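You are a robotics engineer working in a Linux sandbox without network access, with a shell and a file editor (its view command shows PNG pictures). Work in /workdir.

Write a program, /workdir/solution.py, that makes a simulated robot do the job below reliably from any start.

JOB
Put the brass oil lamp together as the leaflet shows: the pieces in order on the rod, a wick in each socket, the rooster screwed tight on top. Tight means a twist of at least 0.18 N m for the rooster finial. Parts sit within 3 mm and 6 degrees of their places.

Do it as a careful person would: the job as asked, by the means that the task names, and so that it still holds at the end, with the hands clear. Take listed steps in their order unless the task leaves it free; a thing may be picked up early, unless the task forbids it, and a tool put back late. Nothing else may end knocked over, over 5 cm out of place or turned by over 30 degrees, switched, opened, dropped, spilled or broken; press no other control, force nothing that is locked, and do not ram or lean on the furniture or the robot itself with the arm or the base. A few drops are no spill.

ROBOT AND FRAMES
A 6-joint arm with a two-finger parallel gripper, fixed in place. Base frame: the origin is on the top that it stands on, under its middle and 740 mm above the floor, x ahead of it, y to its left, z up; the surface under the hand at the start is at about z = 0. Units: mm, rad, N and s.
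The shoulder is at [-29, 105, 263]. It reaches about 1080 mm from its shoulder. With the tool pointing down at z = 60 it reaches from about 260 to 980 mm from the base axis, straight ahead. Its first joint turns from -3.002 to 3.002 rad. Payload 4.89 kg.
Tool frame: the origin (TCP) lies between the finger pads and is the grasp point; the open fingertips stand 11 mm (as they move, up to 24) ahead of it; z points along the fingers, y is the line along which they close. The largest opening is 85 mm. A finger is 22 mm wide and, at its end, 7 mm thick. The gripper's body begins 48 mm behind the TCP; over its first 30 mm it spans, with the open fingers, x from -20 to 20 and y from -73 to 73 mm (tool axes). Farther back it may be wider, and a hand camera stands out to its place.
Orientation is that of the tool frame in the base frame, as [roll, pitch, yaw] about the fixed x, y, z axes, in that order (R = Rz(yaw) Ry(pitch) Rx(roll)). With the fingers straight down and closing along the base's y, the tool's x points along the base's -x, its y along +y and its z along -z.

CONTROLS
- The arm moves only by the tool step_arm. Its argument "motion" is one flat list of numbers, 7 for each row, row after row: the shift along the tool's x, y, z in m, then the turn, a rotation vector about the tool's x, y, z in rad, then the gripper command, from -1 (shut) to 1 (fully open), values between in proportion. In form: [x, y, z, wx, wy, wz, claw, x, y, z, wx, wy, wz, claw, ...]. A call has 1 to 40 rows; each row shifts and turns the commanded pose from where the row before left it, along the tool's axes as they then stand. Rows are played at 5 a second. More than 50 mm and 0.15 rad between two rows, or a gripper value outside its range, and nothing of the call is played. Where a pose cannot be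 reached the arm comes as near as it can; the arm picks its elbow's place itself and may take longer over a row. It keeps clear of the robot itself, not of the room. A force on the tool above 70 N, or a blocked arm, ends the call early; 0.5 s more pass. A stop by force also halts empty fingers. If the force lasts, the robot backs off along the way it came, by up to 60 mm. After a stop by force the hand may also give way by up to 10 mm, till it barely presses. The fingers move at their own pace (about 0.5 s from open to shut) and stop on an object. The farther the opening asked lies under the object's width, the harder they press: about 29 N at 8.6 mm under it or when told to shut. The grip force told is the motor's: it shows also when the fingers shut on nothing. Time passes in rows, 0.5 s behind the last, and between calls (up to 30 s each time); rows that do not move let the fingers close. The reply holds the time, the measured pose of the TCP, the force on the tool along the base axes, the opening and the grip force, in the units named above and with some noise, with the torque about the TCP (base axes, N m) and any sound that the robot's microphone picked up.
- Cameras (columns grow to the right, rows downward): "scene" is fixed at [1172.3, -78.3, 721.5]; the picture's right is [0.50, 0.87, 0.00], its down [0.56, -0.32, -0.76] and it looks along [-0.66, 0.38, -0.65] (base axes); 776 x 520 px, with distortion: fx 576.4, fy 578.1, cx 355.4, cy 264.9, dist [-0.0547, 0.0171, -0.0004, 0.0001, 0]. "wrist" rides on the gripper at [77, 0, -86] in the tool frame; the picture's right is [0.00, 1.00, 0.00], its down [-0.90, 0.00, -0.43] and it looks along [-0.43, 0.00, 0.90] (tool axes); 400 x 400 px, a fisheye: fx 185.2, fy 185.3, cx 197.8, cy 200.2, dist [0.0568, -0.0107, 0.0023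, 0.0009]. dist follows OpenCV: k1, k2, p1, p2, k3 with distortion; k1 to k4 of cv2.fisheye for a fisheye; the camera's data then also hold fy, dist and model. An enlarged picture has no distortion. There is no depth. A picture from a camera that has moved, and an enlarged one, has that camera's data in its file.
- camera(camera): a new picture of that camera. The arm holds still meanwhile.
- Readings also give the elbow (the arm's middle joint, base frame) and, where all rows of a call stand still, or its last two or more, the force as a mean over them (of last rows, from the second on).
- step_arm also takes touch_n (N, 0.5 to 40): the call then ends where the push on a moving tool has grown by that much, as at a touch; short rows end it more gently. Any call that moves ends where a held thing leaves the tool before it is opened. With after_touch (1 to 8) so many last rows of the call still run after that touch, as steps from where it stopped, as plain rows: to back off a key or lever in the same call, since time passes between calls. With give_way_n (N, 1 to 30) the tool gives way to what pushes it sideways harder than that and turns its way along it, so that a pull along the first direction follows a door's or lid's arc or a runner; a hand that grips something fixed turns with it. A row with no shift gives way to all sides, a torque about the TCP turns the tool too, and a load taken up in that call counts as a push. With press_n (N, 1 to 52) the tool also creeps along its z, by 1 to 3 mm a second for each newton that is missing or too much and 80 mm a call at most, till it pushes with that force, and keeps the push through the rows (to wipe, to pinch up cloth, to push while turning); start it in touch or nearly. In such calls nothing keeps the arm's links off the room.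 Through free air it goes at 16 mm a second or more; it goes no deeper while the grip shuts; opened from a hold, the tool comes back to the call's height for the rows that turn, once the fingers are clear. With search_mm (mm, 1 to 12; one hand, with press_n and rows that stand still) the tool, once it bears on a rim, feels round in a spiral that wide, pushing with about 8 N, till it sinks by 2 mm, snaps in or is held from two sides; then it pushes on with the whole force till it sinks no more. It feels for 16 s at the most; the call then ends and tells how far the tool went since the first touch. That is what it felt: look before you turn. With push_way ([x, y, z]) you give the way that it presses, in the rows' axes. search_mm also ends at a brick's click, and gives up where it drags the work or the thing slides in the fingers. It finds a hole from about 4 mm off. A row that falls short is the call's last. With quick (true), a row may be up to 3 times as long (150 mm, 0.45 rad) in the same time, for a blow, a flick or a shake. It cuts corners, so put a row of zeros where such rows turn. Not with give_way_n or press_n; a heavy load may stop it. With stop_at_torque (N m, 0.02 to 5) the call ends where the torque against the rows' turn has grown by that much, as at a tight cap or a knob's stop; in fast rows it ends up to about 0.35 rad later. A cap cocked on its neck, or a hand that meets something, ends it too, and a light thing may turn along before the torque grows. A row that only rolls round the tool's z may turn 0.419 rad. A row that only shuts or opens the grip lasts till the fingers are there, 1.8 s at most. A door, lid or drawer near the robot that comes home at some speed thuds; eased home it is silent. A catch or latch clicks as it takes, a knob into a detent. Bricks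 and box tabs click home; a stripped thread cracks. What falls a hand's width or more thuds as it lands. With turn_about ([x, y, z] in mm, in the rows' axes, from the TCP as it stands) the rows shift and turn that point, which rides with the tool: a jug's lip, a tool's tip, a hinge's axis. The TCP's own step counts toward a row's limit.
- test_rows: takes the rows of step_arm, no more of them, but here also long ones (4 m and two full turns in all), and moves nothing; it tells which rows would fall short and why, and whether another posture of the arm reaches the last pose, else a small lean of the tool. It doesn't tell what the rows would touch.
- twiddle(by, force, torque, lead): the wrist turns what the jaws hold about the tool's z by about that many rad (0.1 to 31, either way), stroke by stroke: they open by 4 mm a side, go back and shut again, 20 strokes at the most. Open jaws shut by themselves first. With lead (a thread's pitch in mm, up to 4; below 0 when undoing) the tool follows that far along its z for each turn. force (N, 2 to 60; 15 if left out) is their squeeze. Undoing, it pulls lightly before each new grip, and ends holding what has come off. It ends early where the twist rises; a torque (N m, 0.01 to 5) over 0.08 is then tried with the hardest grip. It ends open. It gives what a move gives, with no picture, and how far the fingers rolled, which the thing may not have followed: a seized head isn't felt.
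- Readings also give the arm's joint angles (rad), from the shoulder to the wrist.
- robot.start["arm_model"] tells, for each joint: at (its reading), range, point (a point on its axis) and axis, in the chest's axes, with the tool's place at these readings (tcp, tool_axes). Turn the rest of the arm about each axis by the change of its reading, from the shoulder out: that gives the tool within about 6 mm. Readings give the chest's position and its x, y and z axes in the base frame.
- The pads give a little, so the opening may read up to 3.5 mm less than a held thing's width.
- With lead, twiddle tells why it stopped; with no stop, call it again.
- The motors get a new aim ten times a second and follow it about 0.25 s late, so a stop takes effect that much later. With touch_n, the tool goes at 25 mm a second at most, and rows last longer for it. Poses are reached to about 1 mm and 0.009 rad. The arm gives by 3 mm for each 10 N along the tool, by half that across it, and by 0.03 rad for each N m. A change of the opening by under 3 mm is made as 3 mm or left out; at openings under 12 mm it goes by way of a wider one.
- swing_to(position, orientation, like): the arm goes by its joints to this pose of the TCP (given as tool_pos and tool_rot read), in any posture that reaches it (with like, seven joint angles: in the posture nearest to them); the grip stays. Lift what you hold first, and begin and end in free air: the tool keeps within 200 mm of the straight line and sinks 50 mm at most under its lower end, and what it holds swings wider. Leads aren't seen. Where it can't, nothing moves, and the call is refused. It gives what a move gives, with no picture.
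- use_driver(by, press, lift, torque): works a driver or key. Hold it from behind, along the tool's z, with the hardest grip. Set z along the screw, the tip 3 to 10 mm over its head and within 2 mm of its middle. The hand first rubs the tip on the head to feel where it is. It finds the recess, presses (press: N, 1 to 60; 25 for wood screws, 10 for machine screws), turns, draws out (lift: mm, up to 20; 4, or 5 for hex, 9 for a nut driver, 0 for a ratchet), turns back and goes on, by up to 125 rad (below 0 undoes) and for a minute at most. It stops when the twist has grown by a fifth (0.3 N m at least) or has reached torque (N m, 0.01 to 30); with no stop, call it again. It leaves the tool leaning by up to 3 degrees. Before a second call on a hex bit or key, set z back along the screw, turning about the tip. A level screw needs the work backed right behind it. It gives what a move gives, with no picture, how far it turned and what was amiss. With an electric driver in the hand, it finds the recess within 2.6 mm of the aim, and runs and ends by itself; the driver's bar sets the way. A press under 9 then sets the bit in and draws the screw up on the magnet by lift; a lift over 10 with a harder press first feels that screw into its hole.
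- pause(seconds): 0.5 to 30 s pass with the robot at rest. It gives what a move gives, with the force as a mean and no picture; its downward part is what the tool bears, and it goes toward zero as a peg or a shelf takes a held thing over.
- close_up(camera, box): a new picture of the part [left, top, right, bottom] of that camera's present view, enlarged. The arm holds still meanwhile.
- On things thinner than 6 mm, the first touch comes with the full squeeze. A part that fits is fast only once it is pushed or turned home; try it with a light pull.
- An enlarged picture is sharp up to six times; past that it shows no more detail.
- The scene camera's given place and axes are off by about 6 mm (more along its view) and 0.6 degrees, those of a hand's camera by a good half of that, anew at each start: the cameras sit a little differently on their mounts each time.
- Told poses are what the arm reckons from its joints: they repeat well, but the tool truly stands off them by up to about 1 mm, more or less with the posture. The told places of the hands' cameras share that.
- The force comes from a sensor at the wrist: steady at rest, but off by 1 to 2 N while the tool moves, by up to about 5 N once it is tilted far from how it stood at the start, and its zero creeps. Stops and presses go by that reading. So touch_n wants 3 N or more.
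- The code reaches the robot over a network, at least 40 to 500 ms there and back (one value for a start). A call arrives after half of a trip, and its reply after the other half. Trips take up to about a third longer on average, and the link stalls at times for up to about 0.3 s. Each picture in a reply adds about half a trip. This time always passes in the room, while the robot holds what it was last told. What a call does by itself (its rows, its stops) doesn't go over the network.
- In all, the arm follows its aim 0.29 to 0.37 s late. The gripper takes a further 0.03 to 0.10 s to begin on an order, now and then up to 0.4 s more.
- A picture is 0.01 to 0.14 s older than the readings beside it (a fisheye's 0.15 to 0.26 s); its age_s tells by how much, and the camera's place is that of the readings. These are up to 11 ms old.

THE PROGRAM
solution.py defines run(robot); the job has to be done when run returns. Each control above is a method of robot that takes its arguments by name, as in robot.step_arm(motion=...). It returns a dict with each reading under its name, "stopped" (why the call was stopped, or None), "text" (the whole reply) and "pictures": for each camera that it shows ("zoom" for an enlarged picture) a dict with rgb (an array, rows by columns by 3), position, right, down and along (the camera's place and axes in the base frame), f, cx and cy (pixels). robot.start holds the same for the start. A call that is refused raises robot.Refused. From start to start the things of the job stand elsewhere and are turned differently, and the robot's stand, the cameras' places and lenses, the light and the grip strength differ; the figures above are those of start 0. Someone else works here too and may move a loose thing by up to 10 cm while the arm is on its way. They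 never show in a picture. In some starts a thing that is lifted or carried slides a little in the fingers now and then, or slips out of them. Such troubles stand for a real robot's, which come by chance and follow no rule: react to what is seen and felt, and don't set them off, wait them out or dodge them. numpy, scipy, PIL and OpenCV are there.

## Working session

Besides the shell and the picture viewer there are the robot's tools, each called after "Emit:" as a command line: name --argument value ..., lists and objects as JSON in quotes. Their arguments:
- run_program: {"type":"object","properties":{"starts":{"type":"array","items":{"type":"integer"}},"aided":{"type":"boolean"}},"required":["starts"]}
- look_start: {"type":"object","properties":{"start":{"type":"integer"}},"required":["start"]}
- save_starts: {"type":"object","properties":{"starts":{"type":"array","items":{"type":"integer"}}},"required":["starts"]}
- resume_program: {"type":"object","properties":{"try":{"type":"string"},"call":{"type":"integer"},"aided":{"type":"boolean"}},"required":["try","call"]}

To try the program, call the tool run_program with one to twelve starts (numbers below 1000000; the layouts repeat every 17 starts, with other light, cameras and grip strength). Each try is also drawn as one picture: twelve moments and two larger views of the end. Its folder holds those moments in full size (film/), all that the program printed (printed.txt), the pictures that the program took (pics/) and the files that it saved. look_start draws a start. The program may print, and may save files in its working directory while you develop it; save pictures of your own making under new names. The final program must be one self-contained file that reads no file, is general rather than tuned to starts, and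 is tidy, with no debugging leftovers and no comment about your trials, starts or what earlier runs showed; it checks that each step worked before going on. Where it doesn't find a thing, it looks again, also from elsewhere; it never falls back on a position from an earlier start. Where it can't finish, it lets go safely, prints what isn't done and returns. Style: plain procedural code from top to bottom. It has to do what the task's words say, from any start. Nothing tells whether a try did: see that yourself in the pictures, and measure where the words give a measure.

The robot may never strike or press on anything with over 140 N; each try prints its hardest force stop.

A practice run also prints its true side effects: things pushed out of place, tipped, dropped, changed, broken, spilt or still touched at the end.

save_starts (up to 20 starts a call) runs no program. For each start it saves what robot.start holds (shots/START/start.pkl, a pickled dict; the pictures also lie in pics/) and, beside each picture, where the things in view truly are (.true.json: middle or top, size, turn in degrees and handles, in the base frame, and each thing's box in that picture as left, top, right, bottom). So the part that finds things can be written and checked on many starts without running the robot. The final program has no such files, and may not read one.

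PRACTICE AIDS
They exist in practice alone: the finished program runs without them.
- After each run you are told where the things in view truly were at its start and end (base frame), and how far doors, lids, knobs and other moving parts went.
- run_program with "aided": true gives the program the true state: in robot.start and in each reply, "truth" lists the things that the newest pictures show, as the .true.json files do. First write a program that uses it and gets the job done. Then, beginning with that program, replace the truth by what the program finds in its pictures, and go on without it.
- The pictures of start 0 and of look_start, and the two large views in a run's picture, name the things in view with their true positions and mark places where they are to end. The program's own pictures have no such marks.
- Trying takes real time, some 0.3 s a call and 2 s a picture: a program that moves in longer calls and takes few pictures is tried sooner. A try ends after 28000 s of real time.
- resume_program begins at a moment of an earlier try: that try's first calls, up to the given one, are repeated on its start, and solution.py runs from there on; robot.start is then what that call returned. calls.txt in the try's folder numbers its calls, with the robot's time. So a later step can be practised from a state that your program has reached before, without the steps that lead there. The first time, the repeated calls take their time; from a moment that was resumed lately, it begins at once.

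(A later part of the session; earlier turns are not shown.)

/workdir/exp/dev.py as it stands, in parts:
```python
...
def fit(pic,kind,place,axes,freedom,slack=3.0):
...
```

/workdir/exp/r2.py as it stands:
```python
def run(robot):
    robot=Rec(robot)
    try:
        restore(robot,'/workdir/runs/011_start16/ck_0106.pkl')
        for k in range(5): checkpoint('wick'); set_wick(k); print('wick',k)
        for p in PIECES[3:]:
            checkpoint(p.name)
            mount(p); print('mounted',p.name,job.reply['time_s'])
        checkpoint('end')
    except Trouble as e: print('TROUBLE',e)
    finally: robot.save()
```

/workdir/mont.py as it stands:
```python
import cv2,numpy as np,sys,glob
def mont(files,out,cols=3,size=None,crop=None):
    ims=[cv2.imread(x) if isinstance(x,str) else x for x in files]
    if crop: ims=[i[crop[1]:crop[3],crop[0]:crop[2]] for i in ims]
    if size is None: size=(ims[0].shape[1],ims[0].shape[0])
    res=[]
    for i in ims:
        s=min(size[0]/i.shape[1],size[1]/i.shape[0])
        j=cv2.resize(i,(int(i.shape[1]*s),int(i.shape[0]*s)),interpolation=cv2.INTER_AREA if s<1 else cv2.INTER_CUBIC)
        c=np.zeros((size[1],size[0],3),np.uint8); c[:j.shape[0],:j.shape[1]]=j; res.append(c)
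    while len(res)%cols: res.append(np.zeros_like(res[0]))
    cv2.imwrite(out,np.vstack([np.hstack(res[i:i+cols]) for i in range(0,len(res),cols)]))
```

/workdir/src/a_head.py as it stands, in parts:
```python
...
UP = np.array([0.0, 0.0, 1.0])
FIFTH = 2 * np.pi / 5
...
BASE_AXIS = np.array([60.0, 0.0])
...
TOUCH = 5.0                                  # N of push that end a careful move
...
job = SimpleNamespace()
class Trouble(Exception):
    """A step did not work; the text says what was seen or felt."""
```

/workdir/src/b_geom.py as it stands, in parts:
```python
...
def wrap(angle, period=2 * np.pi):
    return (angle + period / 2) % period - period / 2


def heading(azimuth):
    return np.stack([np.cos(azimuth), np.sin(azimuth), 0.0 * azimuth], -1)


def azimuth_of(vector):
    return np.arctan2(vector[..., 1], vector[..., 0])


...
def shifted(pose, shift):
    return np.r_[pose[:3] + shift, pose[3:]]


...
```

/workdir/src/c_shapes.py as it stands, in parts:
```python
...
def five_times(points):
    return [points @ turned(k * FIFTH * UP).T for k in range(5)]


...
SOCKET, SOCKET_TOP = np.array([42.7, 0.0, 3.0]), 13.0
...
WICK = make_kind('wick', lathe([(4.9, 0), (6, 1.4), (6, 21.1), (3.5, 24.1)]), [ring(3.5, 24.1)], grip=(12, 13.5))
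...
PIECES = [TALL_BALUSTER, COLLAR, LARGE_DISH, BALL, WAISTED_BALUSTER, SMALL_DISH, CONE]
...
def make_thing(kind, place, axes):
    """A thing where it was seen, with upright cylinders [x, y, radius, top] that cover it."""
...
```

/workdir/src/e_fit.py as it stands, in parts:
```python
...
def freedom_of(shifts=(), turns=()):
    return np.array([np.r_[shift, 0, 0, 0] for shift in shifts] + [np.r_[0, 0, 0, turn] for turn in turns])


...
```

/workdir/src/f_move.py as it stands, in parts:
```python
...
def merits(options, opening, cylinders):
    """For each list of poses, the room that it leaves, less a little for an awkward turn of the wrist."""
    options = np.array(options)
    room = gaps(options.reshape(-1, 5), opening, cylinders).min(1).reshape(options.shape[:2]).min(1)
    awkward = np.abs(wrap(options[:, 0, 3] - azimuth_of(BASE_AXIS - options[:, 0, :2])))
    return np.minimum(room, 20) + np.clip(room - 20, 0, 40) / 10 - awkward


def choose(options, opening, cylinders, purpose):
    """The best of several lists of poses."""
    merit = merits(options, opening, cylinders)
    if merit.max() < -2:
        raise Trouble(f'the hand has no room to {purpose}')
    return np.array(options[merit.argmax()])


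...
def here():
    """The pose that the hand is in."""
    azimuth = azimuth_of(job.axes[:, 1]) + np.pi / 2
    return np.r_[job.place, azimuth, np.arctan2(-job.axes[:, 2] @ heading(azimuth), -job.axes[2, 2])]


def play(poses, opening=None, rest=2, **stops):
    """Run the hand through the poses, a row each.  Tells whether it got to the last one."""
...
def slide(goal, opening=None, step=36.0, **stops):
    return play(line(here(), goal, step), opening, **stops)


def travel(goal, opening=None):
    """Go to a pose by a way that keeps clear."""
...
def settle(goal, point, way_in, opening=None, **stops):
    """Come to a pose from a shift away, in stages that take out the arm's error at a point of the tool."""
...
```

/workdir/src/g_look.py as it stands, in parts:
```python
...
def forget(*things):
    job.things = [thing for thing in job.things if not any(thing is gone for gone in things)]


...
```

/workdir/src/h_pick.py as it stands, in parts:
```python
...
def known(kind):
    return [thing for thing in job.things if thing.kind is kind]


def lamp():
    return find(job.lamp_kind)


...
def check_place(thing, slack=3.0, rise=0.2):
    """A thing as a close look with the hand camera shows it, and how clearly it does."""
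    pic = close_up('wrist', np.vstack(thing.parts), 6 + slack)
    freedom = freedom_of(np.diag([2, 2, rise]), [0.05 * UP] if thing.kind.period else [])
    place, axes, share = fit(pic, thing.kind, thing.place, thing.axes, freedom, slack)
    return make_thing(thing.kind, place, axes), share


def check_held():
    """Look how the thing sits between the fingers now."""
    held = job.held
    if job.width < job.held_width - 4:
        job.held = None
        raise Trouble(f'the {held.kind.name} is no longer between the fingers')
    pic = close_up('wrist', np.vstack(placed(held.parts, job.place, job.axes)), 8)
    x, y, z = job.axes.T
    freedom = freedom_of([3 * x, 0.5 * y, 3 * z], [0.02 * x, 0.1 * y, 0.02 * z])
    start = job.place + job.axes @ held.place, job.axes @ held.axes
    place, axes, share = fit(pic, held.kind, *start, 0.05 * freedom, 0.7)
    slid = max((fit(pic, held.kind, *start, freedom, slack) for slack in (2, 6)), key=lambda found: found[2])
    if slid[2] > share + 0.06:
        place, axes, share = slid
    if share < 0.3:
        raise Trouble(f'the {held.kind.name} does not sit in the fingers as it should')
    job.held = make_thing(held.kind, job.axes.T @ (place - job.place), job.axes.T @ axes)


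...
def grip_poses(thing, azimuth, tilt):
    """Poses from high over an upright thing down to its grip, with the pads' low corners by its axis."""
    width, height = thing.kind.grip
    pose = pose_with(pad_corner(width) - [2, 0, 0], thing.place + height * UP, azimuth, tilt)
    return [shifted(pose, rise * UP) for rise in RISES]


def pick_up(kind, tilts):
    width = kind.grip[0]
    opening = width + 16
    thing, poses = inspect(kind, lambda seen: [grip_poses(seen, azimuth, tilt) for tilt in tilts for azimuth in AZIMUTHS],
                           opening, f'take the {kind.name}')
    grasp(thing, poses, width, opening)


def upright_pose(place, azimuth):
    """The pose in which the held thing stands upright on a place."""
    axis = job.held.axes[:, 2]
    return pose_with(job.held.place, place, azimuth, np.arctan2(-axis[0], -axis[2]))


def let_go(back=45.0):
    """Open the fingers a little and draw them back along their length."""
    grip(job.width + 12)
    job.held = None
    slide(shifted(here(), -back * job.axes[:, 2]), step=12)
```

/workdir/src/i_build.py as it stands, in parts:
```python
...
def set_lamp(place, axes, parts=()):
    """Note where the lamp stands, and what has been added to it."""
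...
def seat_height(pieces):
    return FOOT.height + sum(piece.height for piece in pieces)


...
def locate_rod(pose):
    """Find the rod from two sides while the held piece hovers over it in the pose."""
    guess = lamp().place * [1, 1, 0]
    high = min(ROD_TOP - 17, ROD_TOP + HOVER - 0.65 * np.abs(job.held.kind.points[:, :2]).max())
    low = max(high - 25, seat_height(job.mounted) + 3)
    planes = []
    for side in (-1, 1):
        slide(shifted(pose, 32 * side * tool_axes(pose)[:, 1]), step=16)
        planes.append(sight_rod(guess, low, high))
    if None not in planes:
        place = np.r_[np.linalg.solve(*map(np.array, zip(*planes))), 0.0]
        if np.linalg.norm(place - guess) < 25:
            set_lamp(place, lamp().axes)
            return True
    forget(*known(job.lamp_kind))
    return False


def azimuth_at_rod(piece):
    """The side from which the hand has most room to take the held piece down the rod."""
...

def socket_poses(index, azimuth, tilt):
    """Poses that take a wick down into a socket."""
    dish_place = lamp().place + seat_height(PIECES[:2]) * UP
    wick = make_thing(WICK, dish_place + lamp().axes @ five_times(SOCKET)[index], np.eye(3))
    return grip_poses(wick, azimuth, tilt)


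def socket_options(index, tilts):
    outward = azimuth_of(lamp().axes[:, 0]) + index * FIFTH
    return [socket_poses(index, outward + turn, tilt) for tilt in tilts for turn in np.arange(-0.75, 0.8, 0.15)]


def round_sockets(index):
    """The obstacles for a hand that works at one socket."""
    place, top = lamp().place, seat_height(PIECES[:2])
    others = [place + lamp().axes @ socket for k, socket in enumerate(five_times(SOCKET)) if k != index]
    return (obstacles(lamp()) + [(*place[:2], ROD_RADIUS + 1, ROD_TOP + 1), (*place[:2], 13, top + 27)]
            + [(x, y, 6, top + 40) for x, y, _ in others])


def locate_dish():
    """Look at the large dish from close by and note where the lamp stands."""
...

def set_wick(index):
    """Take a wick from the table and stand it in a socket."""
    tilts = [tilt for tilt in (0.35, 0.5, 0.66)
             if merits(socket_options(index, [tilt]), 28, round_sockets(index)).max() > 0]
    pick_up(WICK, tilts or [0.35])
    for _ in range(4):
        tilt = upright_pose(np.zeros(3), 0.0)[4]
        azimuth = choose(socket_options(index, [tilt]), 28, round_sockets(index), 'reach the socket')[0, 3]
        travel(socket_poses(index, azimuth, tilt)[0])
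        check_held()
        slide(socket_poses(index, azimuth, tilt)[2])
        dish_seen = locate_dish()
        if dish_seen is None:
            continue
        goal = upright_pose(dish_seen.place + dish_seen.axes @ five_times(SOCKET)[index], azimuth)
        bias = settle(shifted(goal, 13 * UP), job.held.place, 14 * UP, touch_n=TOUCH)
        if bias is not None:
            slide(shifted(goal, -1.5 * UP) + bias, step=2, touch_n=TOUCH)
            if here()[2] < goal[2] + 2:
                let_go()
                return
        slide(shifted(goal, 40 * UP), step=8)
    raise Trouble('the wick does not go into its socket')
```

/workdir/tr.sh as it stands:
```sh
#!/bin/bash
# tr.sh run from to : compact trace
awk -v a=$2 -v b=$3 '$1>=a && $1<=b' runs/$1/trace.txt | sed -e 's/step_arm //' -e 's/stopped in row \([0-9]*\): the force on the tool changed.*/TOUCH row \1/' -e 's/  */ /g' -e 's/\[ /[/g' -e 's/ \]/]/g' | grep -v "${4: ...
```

```bash
cd /workdir; ./tr.sh 013_start16 58 82 'grasp<pick\|settle<'; ls runs/013_start16/ck*; python -c "
from mont import *
import glob
f=sorted(glob.glob('runs/013_start16/fit_*_5.jpg'));print(f)
mont(f[2:4],'v/a.png',2,(640,640))"
```

```text
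58 grip<grasp t 329.6 n 2 [336.8 618.5 37.5] err [0.2 -0.1 -0.2] F [-0.8 -0.1 -0.3] T [0.04 -0.07 0.09] w 12.0 
60 fit check_held<grasp wick [329.19 619.01 21.09] d [-0.02 -0. 0.12] turn [0. -0.1 -0.] share 0.29
60 fit check_held<grasp wick [327.03 618.53 19.21] d [-2.18 -0.49 -1.76] turn [1.3 -8.9 -0.1] share 0.52
60 fit check_held<grasp wick [327.25 618.55 19.28] d [-1.97 -0.47 -1.69] turn [1.3 -9.3 -0.1] share 0.52
61 travel<set_wick t 340.4 n 35 [177.3 569. 259.3] err [0.2 0.6 -0.4] F [-0.5 -0.6 1.3] T [0.04 0.07 0.07] w 12.0 
62 fit check_held<set_wick wick [191.16 575.97 221.89] d [-0.03 -0.02 -0.07] turn [0. -0. -0.] share 0.46
62 fit check_held<set_wick wick [190.45 575.86 221.06] d [-0.74 -0.13 -0.91] turn [0.7 -2.6 -0.] share 0.59
62 fit check_held<set_wick wick [188.34 574.7 220.98] d [-2.84 -1.3 -0.99] turn [-3.3 4.8 -0.] share 0.65
63 set_wick<run t 343.1 n 5 [177.1 568.8 174.2] err [-0. 0.4 -0.5] F [-0.7 -0.7 1.5] T [-0.04 0.12 0.02] w 12.0 
64 fit check_place<locate_dish large dish [225.67 579.02 101.04] d [-3.9 -1.29 0.04] turn [0. 0. 1.1] share 0.61
69 set_wick<run t 352.6 n 10 [170.1 563.8 148.9] err [0.7 0.2 9.2] F [0.4 0. 2.3] T [-0.02 0.1 0.03] w 12.0 TOUCH row 6
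70 set_wick<run t 354.8 n 6 [169.5 563.8 180.5] err [0.2 -0.2 -0.4] F [-0.6 -1. 0.9] T [0.03 0.07 0.06] w 12.0 
71 travel<set_wick t 356.8 n 5 [171.1 565.7 258.1] err [-0.4 0.6 -0.3] F [-0.8 -0.8 0.8] T [0.02 0.04 0.02] w 12.0 
72 fit check_held<set_wick wick [185.38 573.32 221.03] d [0.01 -0. -0.02] turn [0. 0. 0.] share 0.51
72 fit check_held<set_wick wick [186.07 573.64 222.02] d [0.69 0.31 0.97] turn [6.6 -11.8 0.1] share 0.75
72 fit check_held<set_wick wick [186.09 573.58 221.49] d [0.72 0.25 0.45] turn [2.9 -6.2 -0.1] share 0.54
73 set_wick<run t 359.6 n 5 [170.9 565.6 173.3] err [-0.6 0.5 -0.1] F [-0.5 -0.9 1.4] T [0. 0.14 0.11] w 12.0 
74 fit check_place<locate_dish large dish [225.87 578.6 101.21] d [0.2 -0.41 0.21] turn [0. 0. 0.] share 0.63
79 set_wick<run t 368.7 n 9 [176.8 567.4 150.9] err [-0.6 0.1 8.8] F [0.1 -0.7 2.9] T [0. 0.07 0.04] w 12.0 TOUCH row 5
80 set_wick<run t 371.1 n 7 [176.5 567.2 183.3] err [-0.3 0.1 0.3] F [-0.6 -0.9 0.6] T [0.05 0.01 0.05] w 12.0 
81 travel<set_wick t 373.1 n 5 [175. 569. 261.5] err [-0.6 -0.5 0.5] F [-0.4 -0.8 0.3] T [0.06 0.02 0.06] w 12.0 
82 fit check_held<set_wick wick [182.57 570.77 222.71] d [-0.09 -0.03 0.1] turn [-0. 0.1 -0.] share 0.69
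82 fit check_held<set_wick wick [181.09 570.49 222.08] d [-1.57 -0.31 -0.54] turn [-2.3 12.7 -0.1] share 0.61
82 fit check_held<set_wick wick [181.07 570.48 222.1] d [-1.59 -0.32 -0.52] turn [-2.3 12.6 -0.1] share 0.6
runs/013_start16/ck_0000.pkl
runs/013_start16/ck_0024.pkl
runs/013_start16/ck_0047.pkl
['runs/013_start16/fit_0017_5.jpg', 'runs/013_start16/fit_0040_5.jpg', 'runs/013_start16/fit_0064_5.jpg', 'runs/013_start16/fit_0074_5.jpg', 'runs/013_start16/fit_0084_5.jpg', 'runs/013_start16/fit_0094_5.jpg']
```

View /workdir/v/a.png

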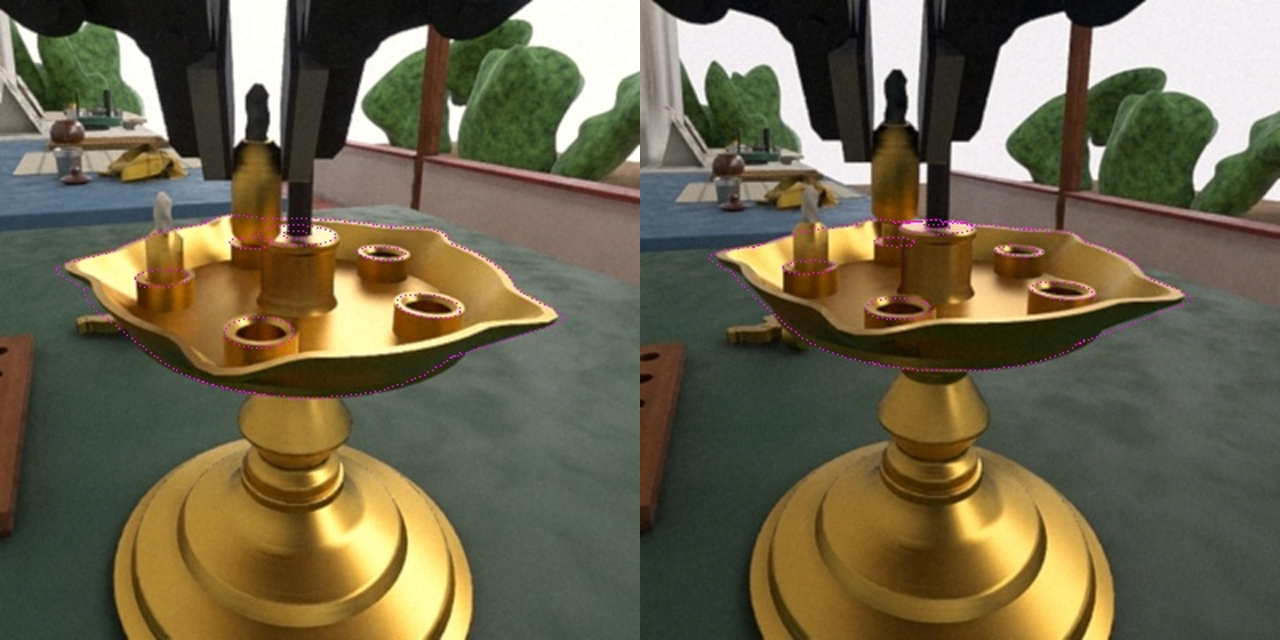

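```bash
cd /workdir; python - <<'E'
p='src/h_pick.py'; s=open(p).read()
s=s.replace("""    place, axes, share = fit(pic, held.kind, *start, 0.05 * freedom, 0.7)
""","""    sight = (start[0] - pic['position']) / np.linalg.norm(start[0] - pic['position'])
    place, axes, share = fit(pic, held.kind, *start, freedom_of([y, np.cross(sight, y)]), 1.2)
""").replace("slid[2] > share + 0.06","slid[2] > share + 0.1")
open(p,'w').write(s)
p='src/f_move.py'; s=open(p).read()
s=s.replace('''less a little for an awkward turn of the wrist."""''','''less a little for an awkward turn or a strong tilt."""''')
s=s.replace("""    awkward = np.abs(wrap(options[:, 0, 3] - azimuth_of(BASE_AXIS - options[:, 0, :2])))
""","""    awkward = np.abs(wrap(options[:, 0, 3] - azimuth_of(BASE_AXIS - options[:, 0, :2])))
    awkward += 15 * (np.abs(options[:, 0, 4]) - np.abs(options[:, 0, 4]).min())
""").replace("""    return np.minimum(room, 20) + np.clip(room - 20, 0, 40) / 10 - awkward
""","""    return np.where(room > 0, np.minimum(room, 20) + np.clip(room - 20, 0, 40) / 10 + 12 - awkward, room)
""").replace("if merit.max() < -2:","if merit.max() < -1:")
open(p,'w').write(s)
p='src/i_build.py'; s=open(p).read()
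a=s.index('def set_wick')
s=s[:a]+'''def feel_into_socket(goal):
    """Lower the held wick to the pose; where it meets the socket's rim, try a little nearer and farther."""
    bias = settle(shifted(goal, 13 * UP), job.held.place, 14 * UP, touch_n=TOUCH)
    for offset in () if bias is None else (0, 2.2, -2.2, 4.4, -4.4):
        pose = shifted(goal, offset * heading(goal[3])) + bias
        if offset:
            play([shifted(here(), 4 * UP), shifted(pose, 14 * UP)])
        slide(shifted(pose, -3 * UP), step=2, touch_n=TOUCH)
        if here()[2] < goal[2] + 4:
            return True
    return False


def set_wick(index):
    """Take a wick from the table and stand it in a socket."""
    tilts = [tilt for tilt in (0.35, 0.5, 0.66)
             if merits(socket_options(index, [tilt]), 28, round_sockets(index)).max() > 0]
    pick_up(WICK, tilts or [0.35])
    for _ in range(4):
        tilt = upright_pose(np.zeros(3), 0.0)[4]
        poses = choose(socket_options(index, [tilt]), 28, round_sockets(index), 'reach the socket')
        travel(poses[0])
        check_held()
        slide(poses[1])
        if not locate_dish():
            continue
        socket = socket_place(index)
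        if feel_into_socket(upright_pose(socket, poses[0, 3])):
            let_go()
            check_place(make_thing(WICK, socket, np.eye(3)), rise=1)
            return
        slide(shifted(here(), 40 * UP), step=8)
    raise Trouble('the wick does not go into its socket')


'''
s=s.replace('''def socket_poses(index, azimuth, tilt):
    """Poses that take a wick down into a socket."""
    dish_place = lamp().place + seat_height(PIECES[:2]) * UP
    wick = make_thing(WICK, dish_place + lamp().axes @ five_times(SOCKET)[index], np.eye(3))
    return grip_poses(wick, azimuth, tilt)


def socket_options(index, tilts):
    outward = azimuth_of(lamp().axes[:, 0]) + index * FIFTH
    return [socket_poses(index, outward + turn, tilt) for tilt in tilts for turn in np.arange(-0.75, 0.8, 0.15)]
''','''def socket_place(index):
    return lamp().place + seat_height(PIECES[:2]) * UP + lamp().axes @ five_times(SOCKET)[index]


def socket_options(index, tilts):
    """Lists of poses that take a wick down into a socket."""
    outward, wick = azimuth_of(lamp().axes[:, 0]) + index * FIFTH, make_thing(WICK, socket_place(index), np.eye(3))
    return [grip_poses(wick, outward + turn, tilt) for tilt in tilts for turn in np.arange(-0.75, 0.8, 0.15)]
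''')
s=s.replace('''    others = [place + lamp().axes @ socket for k, socket in enumerate(five_times(SOCKET)) if k != index]
''','''    others = [socket_place(k) for k in range(5) if k != index]
''')
s=s.replace('''        forget(*known(job.lamp_kind))
        return None
    set_lamp(seen.place * [1, 1, 0], seen.axes)
    return seen
''','''        forget(*known(job.lamp_kind))
        return False
    set_lamp(seen.place * [1, 1, 0], seen.axes)
    return True
''')
open(p,'w').write(s)
E
sed -i "s#011_start16/ck_0106#013_start16/ck_0047#; s/for k in range(5): checkpoint/for k in range(2,5): checkpoint/" exp/r2.py; ./build.sh exp/dev.py exp/r2.py; tail -3 runs/013_start16/calls.txt; grep -n "close_up\|step" runs/013_start16/calls.txt | sed -n '152,154p'; ./tr.sh 013_start16 46 48
```

```text
1214 solution.py
204 399.1 s step_arm
205 401.1 s step_arm
206 403.3 s step_arm
154:154 309.9 s step_arm
155:155 313.1 s step_arm
156:156 313.5 s close_up
46 grip<let_go t 298.4 n 2 [209.8 617.8 143.1] err [0. 0. 0.] F [0.1 -0. 0.5] T [-0.01 0. 0.] w 23.6 
47 let_go<set_wick t 300.6 n 6 [202.6 631.1 185.3] err [-0.1 -0.2 -0.1] F [0.1 -0.5 -0.3] T [0.08 0.05 0.] w 23.6 
47 CHECKPOINT wick
48 travel<inspect t 309.9 n 40 [351.9 642.6 161.] err [0.5 0.1 0.5] F [-0.9 -0.2 0.3] T [0.06 -0.11 -0.02] w 27.6 
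```

Emit:
resume_program --try "013_start16" --call 153

```text
start 16: the program ran to its end; ended at 478 s after 89 calls; force stops 0; side effects: none; picture: runs/014_start16/film.png
truly, at the start (base frame, mm): oil lamp foot middle [230.0, 580.0, 119.0], turned 46.0 degrees; tall baluster middle [367.0, 461.0, 24.0], turned -143.0 degrees; flat lamp collar middle [467.0, 452.0, 7.0], turned -169.0 degrees; large oil dish middle [16.0, 379.0, 14.0], turned 25.0 degrees; ball bead middle [301.0, 342.0, 13.0], turned -28.0 degrees; waisted baluster middle [112.0, 527.0, 16.0], turned -75.0 degrees; small oil dish middle [255.0, 922.0, 12.0], turned 140.0 degrees; cone bead middle [178.0, 301.0, 10.0], turned 31.0 degrees; lamp wick middle [60.0, 599.0, 18.0], turned 139.0 degrees; lamp wick middle [42.0, 660.0, 18.0], turned 46.0 degrees; lamp wick middle [212.0, 463.0, 18.0], turned 33.0 degrees; lamp wick middle [329.0, 618.0, 18.0], turned -159.0 degrees; lamp wick middle [541.0, 739.0, 18.0], turned -142.0 degrees; rooster finial middle [363.0, 766.0, 10.0], turned 176.0 degrees; lamp leaflet middle [-258.0, 496.0, 133.0], turned 39.0 degrees
truly, at the end (base frame, mm): oil lamp foot middle [230.0, 580.0, 119.0], turned 46.0 degrees; tall baluster middle [230.0, 580.0, 64.0], turned -101.0 degrees; large oil dish middle [234.0, 578.0, 115.0], turned 62.0 degrees; ball bead middle [299.0, 432.0, 13.0], turned 23.0 degrees; waisted baluster middle [112.0, 527.0, 16.0], turned -75.0 degrees; small oil dish middle [255.0, 922.0, 12.0], turned 140.0 degrees; cone bead middle [178.0, 301.0, 10.0], turned 31.0 degrees; lamp wick middle [267.0, 560.0, 123.0], turned -138.0 degrees; lamp wick middle [211.0, 619.0, 123.0], turned -119.0 degrees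; lamp wick middle [222.0, 537.0, 123.0], turned 34.0 degrees; lamp wick middle [187.0, 575.0, 123.0], turned 19.0 degrees; lamp wick middle [260.0, 610.0, 123.0], turned 21.0 degrees; rooster finial middle [363.0, 766.0, 10.0], turned 176.0 degrees; wick rack middle [233.0, 757.0, 7.0], turned 45.0 degrees
wick 2
wick 3
wick 4
TROUBLE the arm did not get where it was sent (stopped in row 9: the held thing left the tool; the commanded pose is now the measured one)
```

```bash
cd /workdir; ./tr.sh 014_start16 1 72 'grasp<pick\|settle<\|rec \|let_go\|grip<\|travel' 150 | grep -v check_held; ./tr.sh 014_start16 73 90
```

```text
9 fit check_place<grasp wick [329.53 617.8 0.29] d [0.37 -0.12 0.3] turn [0. 0. 0.] share 0.7
16 set_wick<run t 341.6 n 4 [186.1 573.3 211.7] err [-1. -0.2 -0.8] F [-0. -0.1 0.4] T [0.01 0.03 0.03] w 12.0 
17 fit check_place<locate_dish large dish [229.53 580.33 100.84] d [-0.04 0.02 -0.16] turn [0. 0. 0.3] share 0.64
22 feel_into_socket<set_wick t 352.9 n 10 [187.8 573.6 143.] err [-0.7 0.6 3.] F [-0.3 0. 2.2] T [0.01 0.06 0.] w 12.0 TOUCH row 9
25 fit check_place<set_wick wick [187.29 573.91 104.58] d [-0.12 0.58 0.58] turn [0. 0. 0.] share 0.38
25 CHECKPOINT wick
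34 fit check_place<grasp wick [211.73 462.47 0.07] d [0.55 0.65 0.08] turn [0. 0. 0.] share 0.81
41 set_wick<run t 386.9 n 4 [224.2 538.5 212.6] err [1. 0.5 0.1] F [-0.7 -0.3 0.3] T [0.04 -0.1 0.] w 12.0 
42 fit check_place<locate_dish large dish [229.85 579.92 100.8] d [0.32 -0.41 -0.2] turn [0. 0. -0.2] share 0.69
47 feel_into_socket<set_wick t 397.5 n 10 [224.3 537.7 149.9] err [1.3 0.1 9.9] F [-0.4 -1. 0.1] T [0.07 -0.06 0.] w 12.0 TOUCH row 5
48 feel_into_socket<set_wick t 399.3 n 4 [222.5 536.1 157.] err [-0.2 0.7 -0.] F [-0.7 -0.7 0.] T [0.08 -0.09 -0.01] w 12.0 
49 feel_into_socket<set_wick t 402.4 n 11 [222. 536.3 143.8] err [-0.7 0.9 3.8] F [-0.5 0.4 1.7] T [0.08 -0.1 -0.01] w 12.0 TOUCH row 10
52 fit check_place<set_wick wick [222.03 537.68 104.18] d [-1.35 -0.03 0.18] turn [0. 0. 0.] share 0.37
52 CHECKPOINT wick
61 fit check_place<grasp wick [59.22 598.89 0.17] d [0.1 0.11 0.17] turn [0. 0. 0.] share 0.82
67 set_wick<run t 437.3 n 4 [267.4 560.7 211.5] err [-0.6 -0. -1.] F [-0.8 -0.2 -0.2] T [0.09 -0.16 0.] w 12.0 
68 fit check_place<locate_dish large dish [229.92 580.25 100.92] d [0.07 0.33 -0.08] turn [0. 0. -1.4] share 0.66
73 feel_into_socket<set_wick t 448.4 n 10 [267.8 559.7 143.1] err [0.1 -0.8 3.9] F [-0.8 -0.9 0.8] T [0.1 -0.18 -0.01] w 12.0 TOUCH row 8
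74 grip<let_go t 450.0 n 2 [266.7 559.7 143.2] err [-1.1 0. 0.1] F [-0.8 -0.4 0.2] T [0.06 -0.1 0.01] w 23.6 
75 let_go<set_wick t 452.2 n 6 [279.8 552.6 185.6] err [-0.7 -0.1 0.1] F [-1. -0.3 -0.2] T [0.03 -0.1 0.] w 23.6 
76 fit check_place<set_wick wick [266.72 560.24 104.59] d [-0.85 0.12 0.59] turn [0. 0. 0.] share 0.38
76 CHECKPOINT ball bead
77 travel<inspect t 456.1 n 11 [296.7 334.1 148.] err [-1.1 -0.2 0.2] F [-1.4 -0.7 0.8] T [0.02 -0.15 -0.07] w 49.6 
78 rec wrist ball bead [300.7 341.4 12.9] 0.78
78 rec wrist waisted baluster [111.9 525.7 15.7] 0.76
79 travel<grasp t 458.5 n 3 [301. 334.6 148.] err [-1. 0.2 0.1] F [-1.6 -0.4 0.6] T [0.01 -0.21 -0.11] w 49.6 
80 grasp<pick_up t 463.2 n 5 [300.9 334.9 63.4] err [-1.1 0.5 0.5] F [-1.2 -0.7 1.1] T [0.06 -0.15 -0.07] w 49.6 
81 settle<grasp t 465.4 n 3 [301.2 334.7 44.] err [-0.8 0.3 0.1] F [-1.3 -0.7 0.9] T [0.04 -0.15 -0.08] w 49.6 
82 settle<grasp t 467.1 n 3 [302.2 334.9 35.] err [-0.5 0.7 -0.] F [-1.1 -0.8 1.1] T [0.04 -0.15 -0.07] w 49.6 
83 settle<grasp t 468.7 n 3 [302. 333.7 31.1] err [-0.5 -0. 0.7] F [-1.2 -0.7 1.] T [0.01 -0.15 -0.06] w 49.6 
84 settle<grasp t 470.3 n 3 [302.1 334.9 27.7] err [-0.4 0.6 0.5] F [-1.1 -0.9 1.] T [0.06 -0.14 -0.06] w 49.6 
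85 fit check_place<grasp ball bead [300.93 341.74 0.36] d [0.2 0.37 0.43] turn [0. 0. 0.] share 0.9
86 grip<grasp t 472.5 n 2 [302. 334.9 27.8] err [-0.5 0.6 0.6] F [-1.8 -1.2 3.2] T [0.08 -0.09 -0.05] w 33.6 
87 grasp<pick_up t 474.5 n 5 [301.1 334.8 50.3] err [-1.1 0. -0.] F [-1.4 -0.8 -1.2] T [0.11 -0.12 -0.07] w 33.6 
88 fit check_held<grasp ball bead [299.74 341.9 22.64] d [-0.14 -0.03 -0.03] turn [0. 0. 0.] share 0.76
88 fit check_held<grasp ball bead [299.73 342.04 22.63] d [-0.16 0.1 -0.04] turn [0.2 0. 0.3] share 0.75
88 fit check_held<grasp ball bead [299.86 341.71 22.25] d [-0.02 -0.22 -0.42] turn [-3. -0.7 0.2] share 0.5
89 travel<thread_on t 477.8 n 16 [294.1 462.2 246.9] err [65.2 -111.3 -61.8] F [-0.9 -0.6 0.7] T [0.03 -0.09 -0.04] w 0.0 stopped in row 9: the held thing left the tool; the commanded pose i
```

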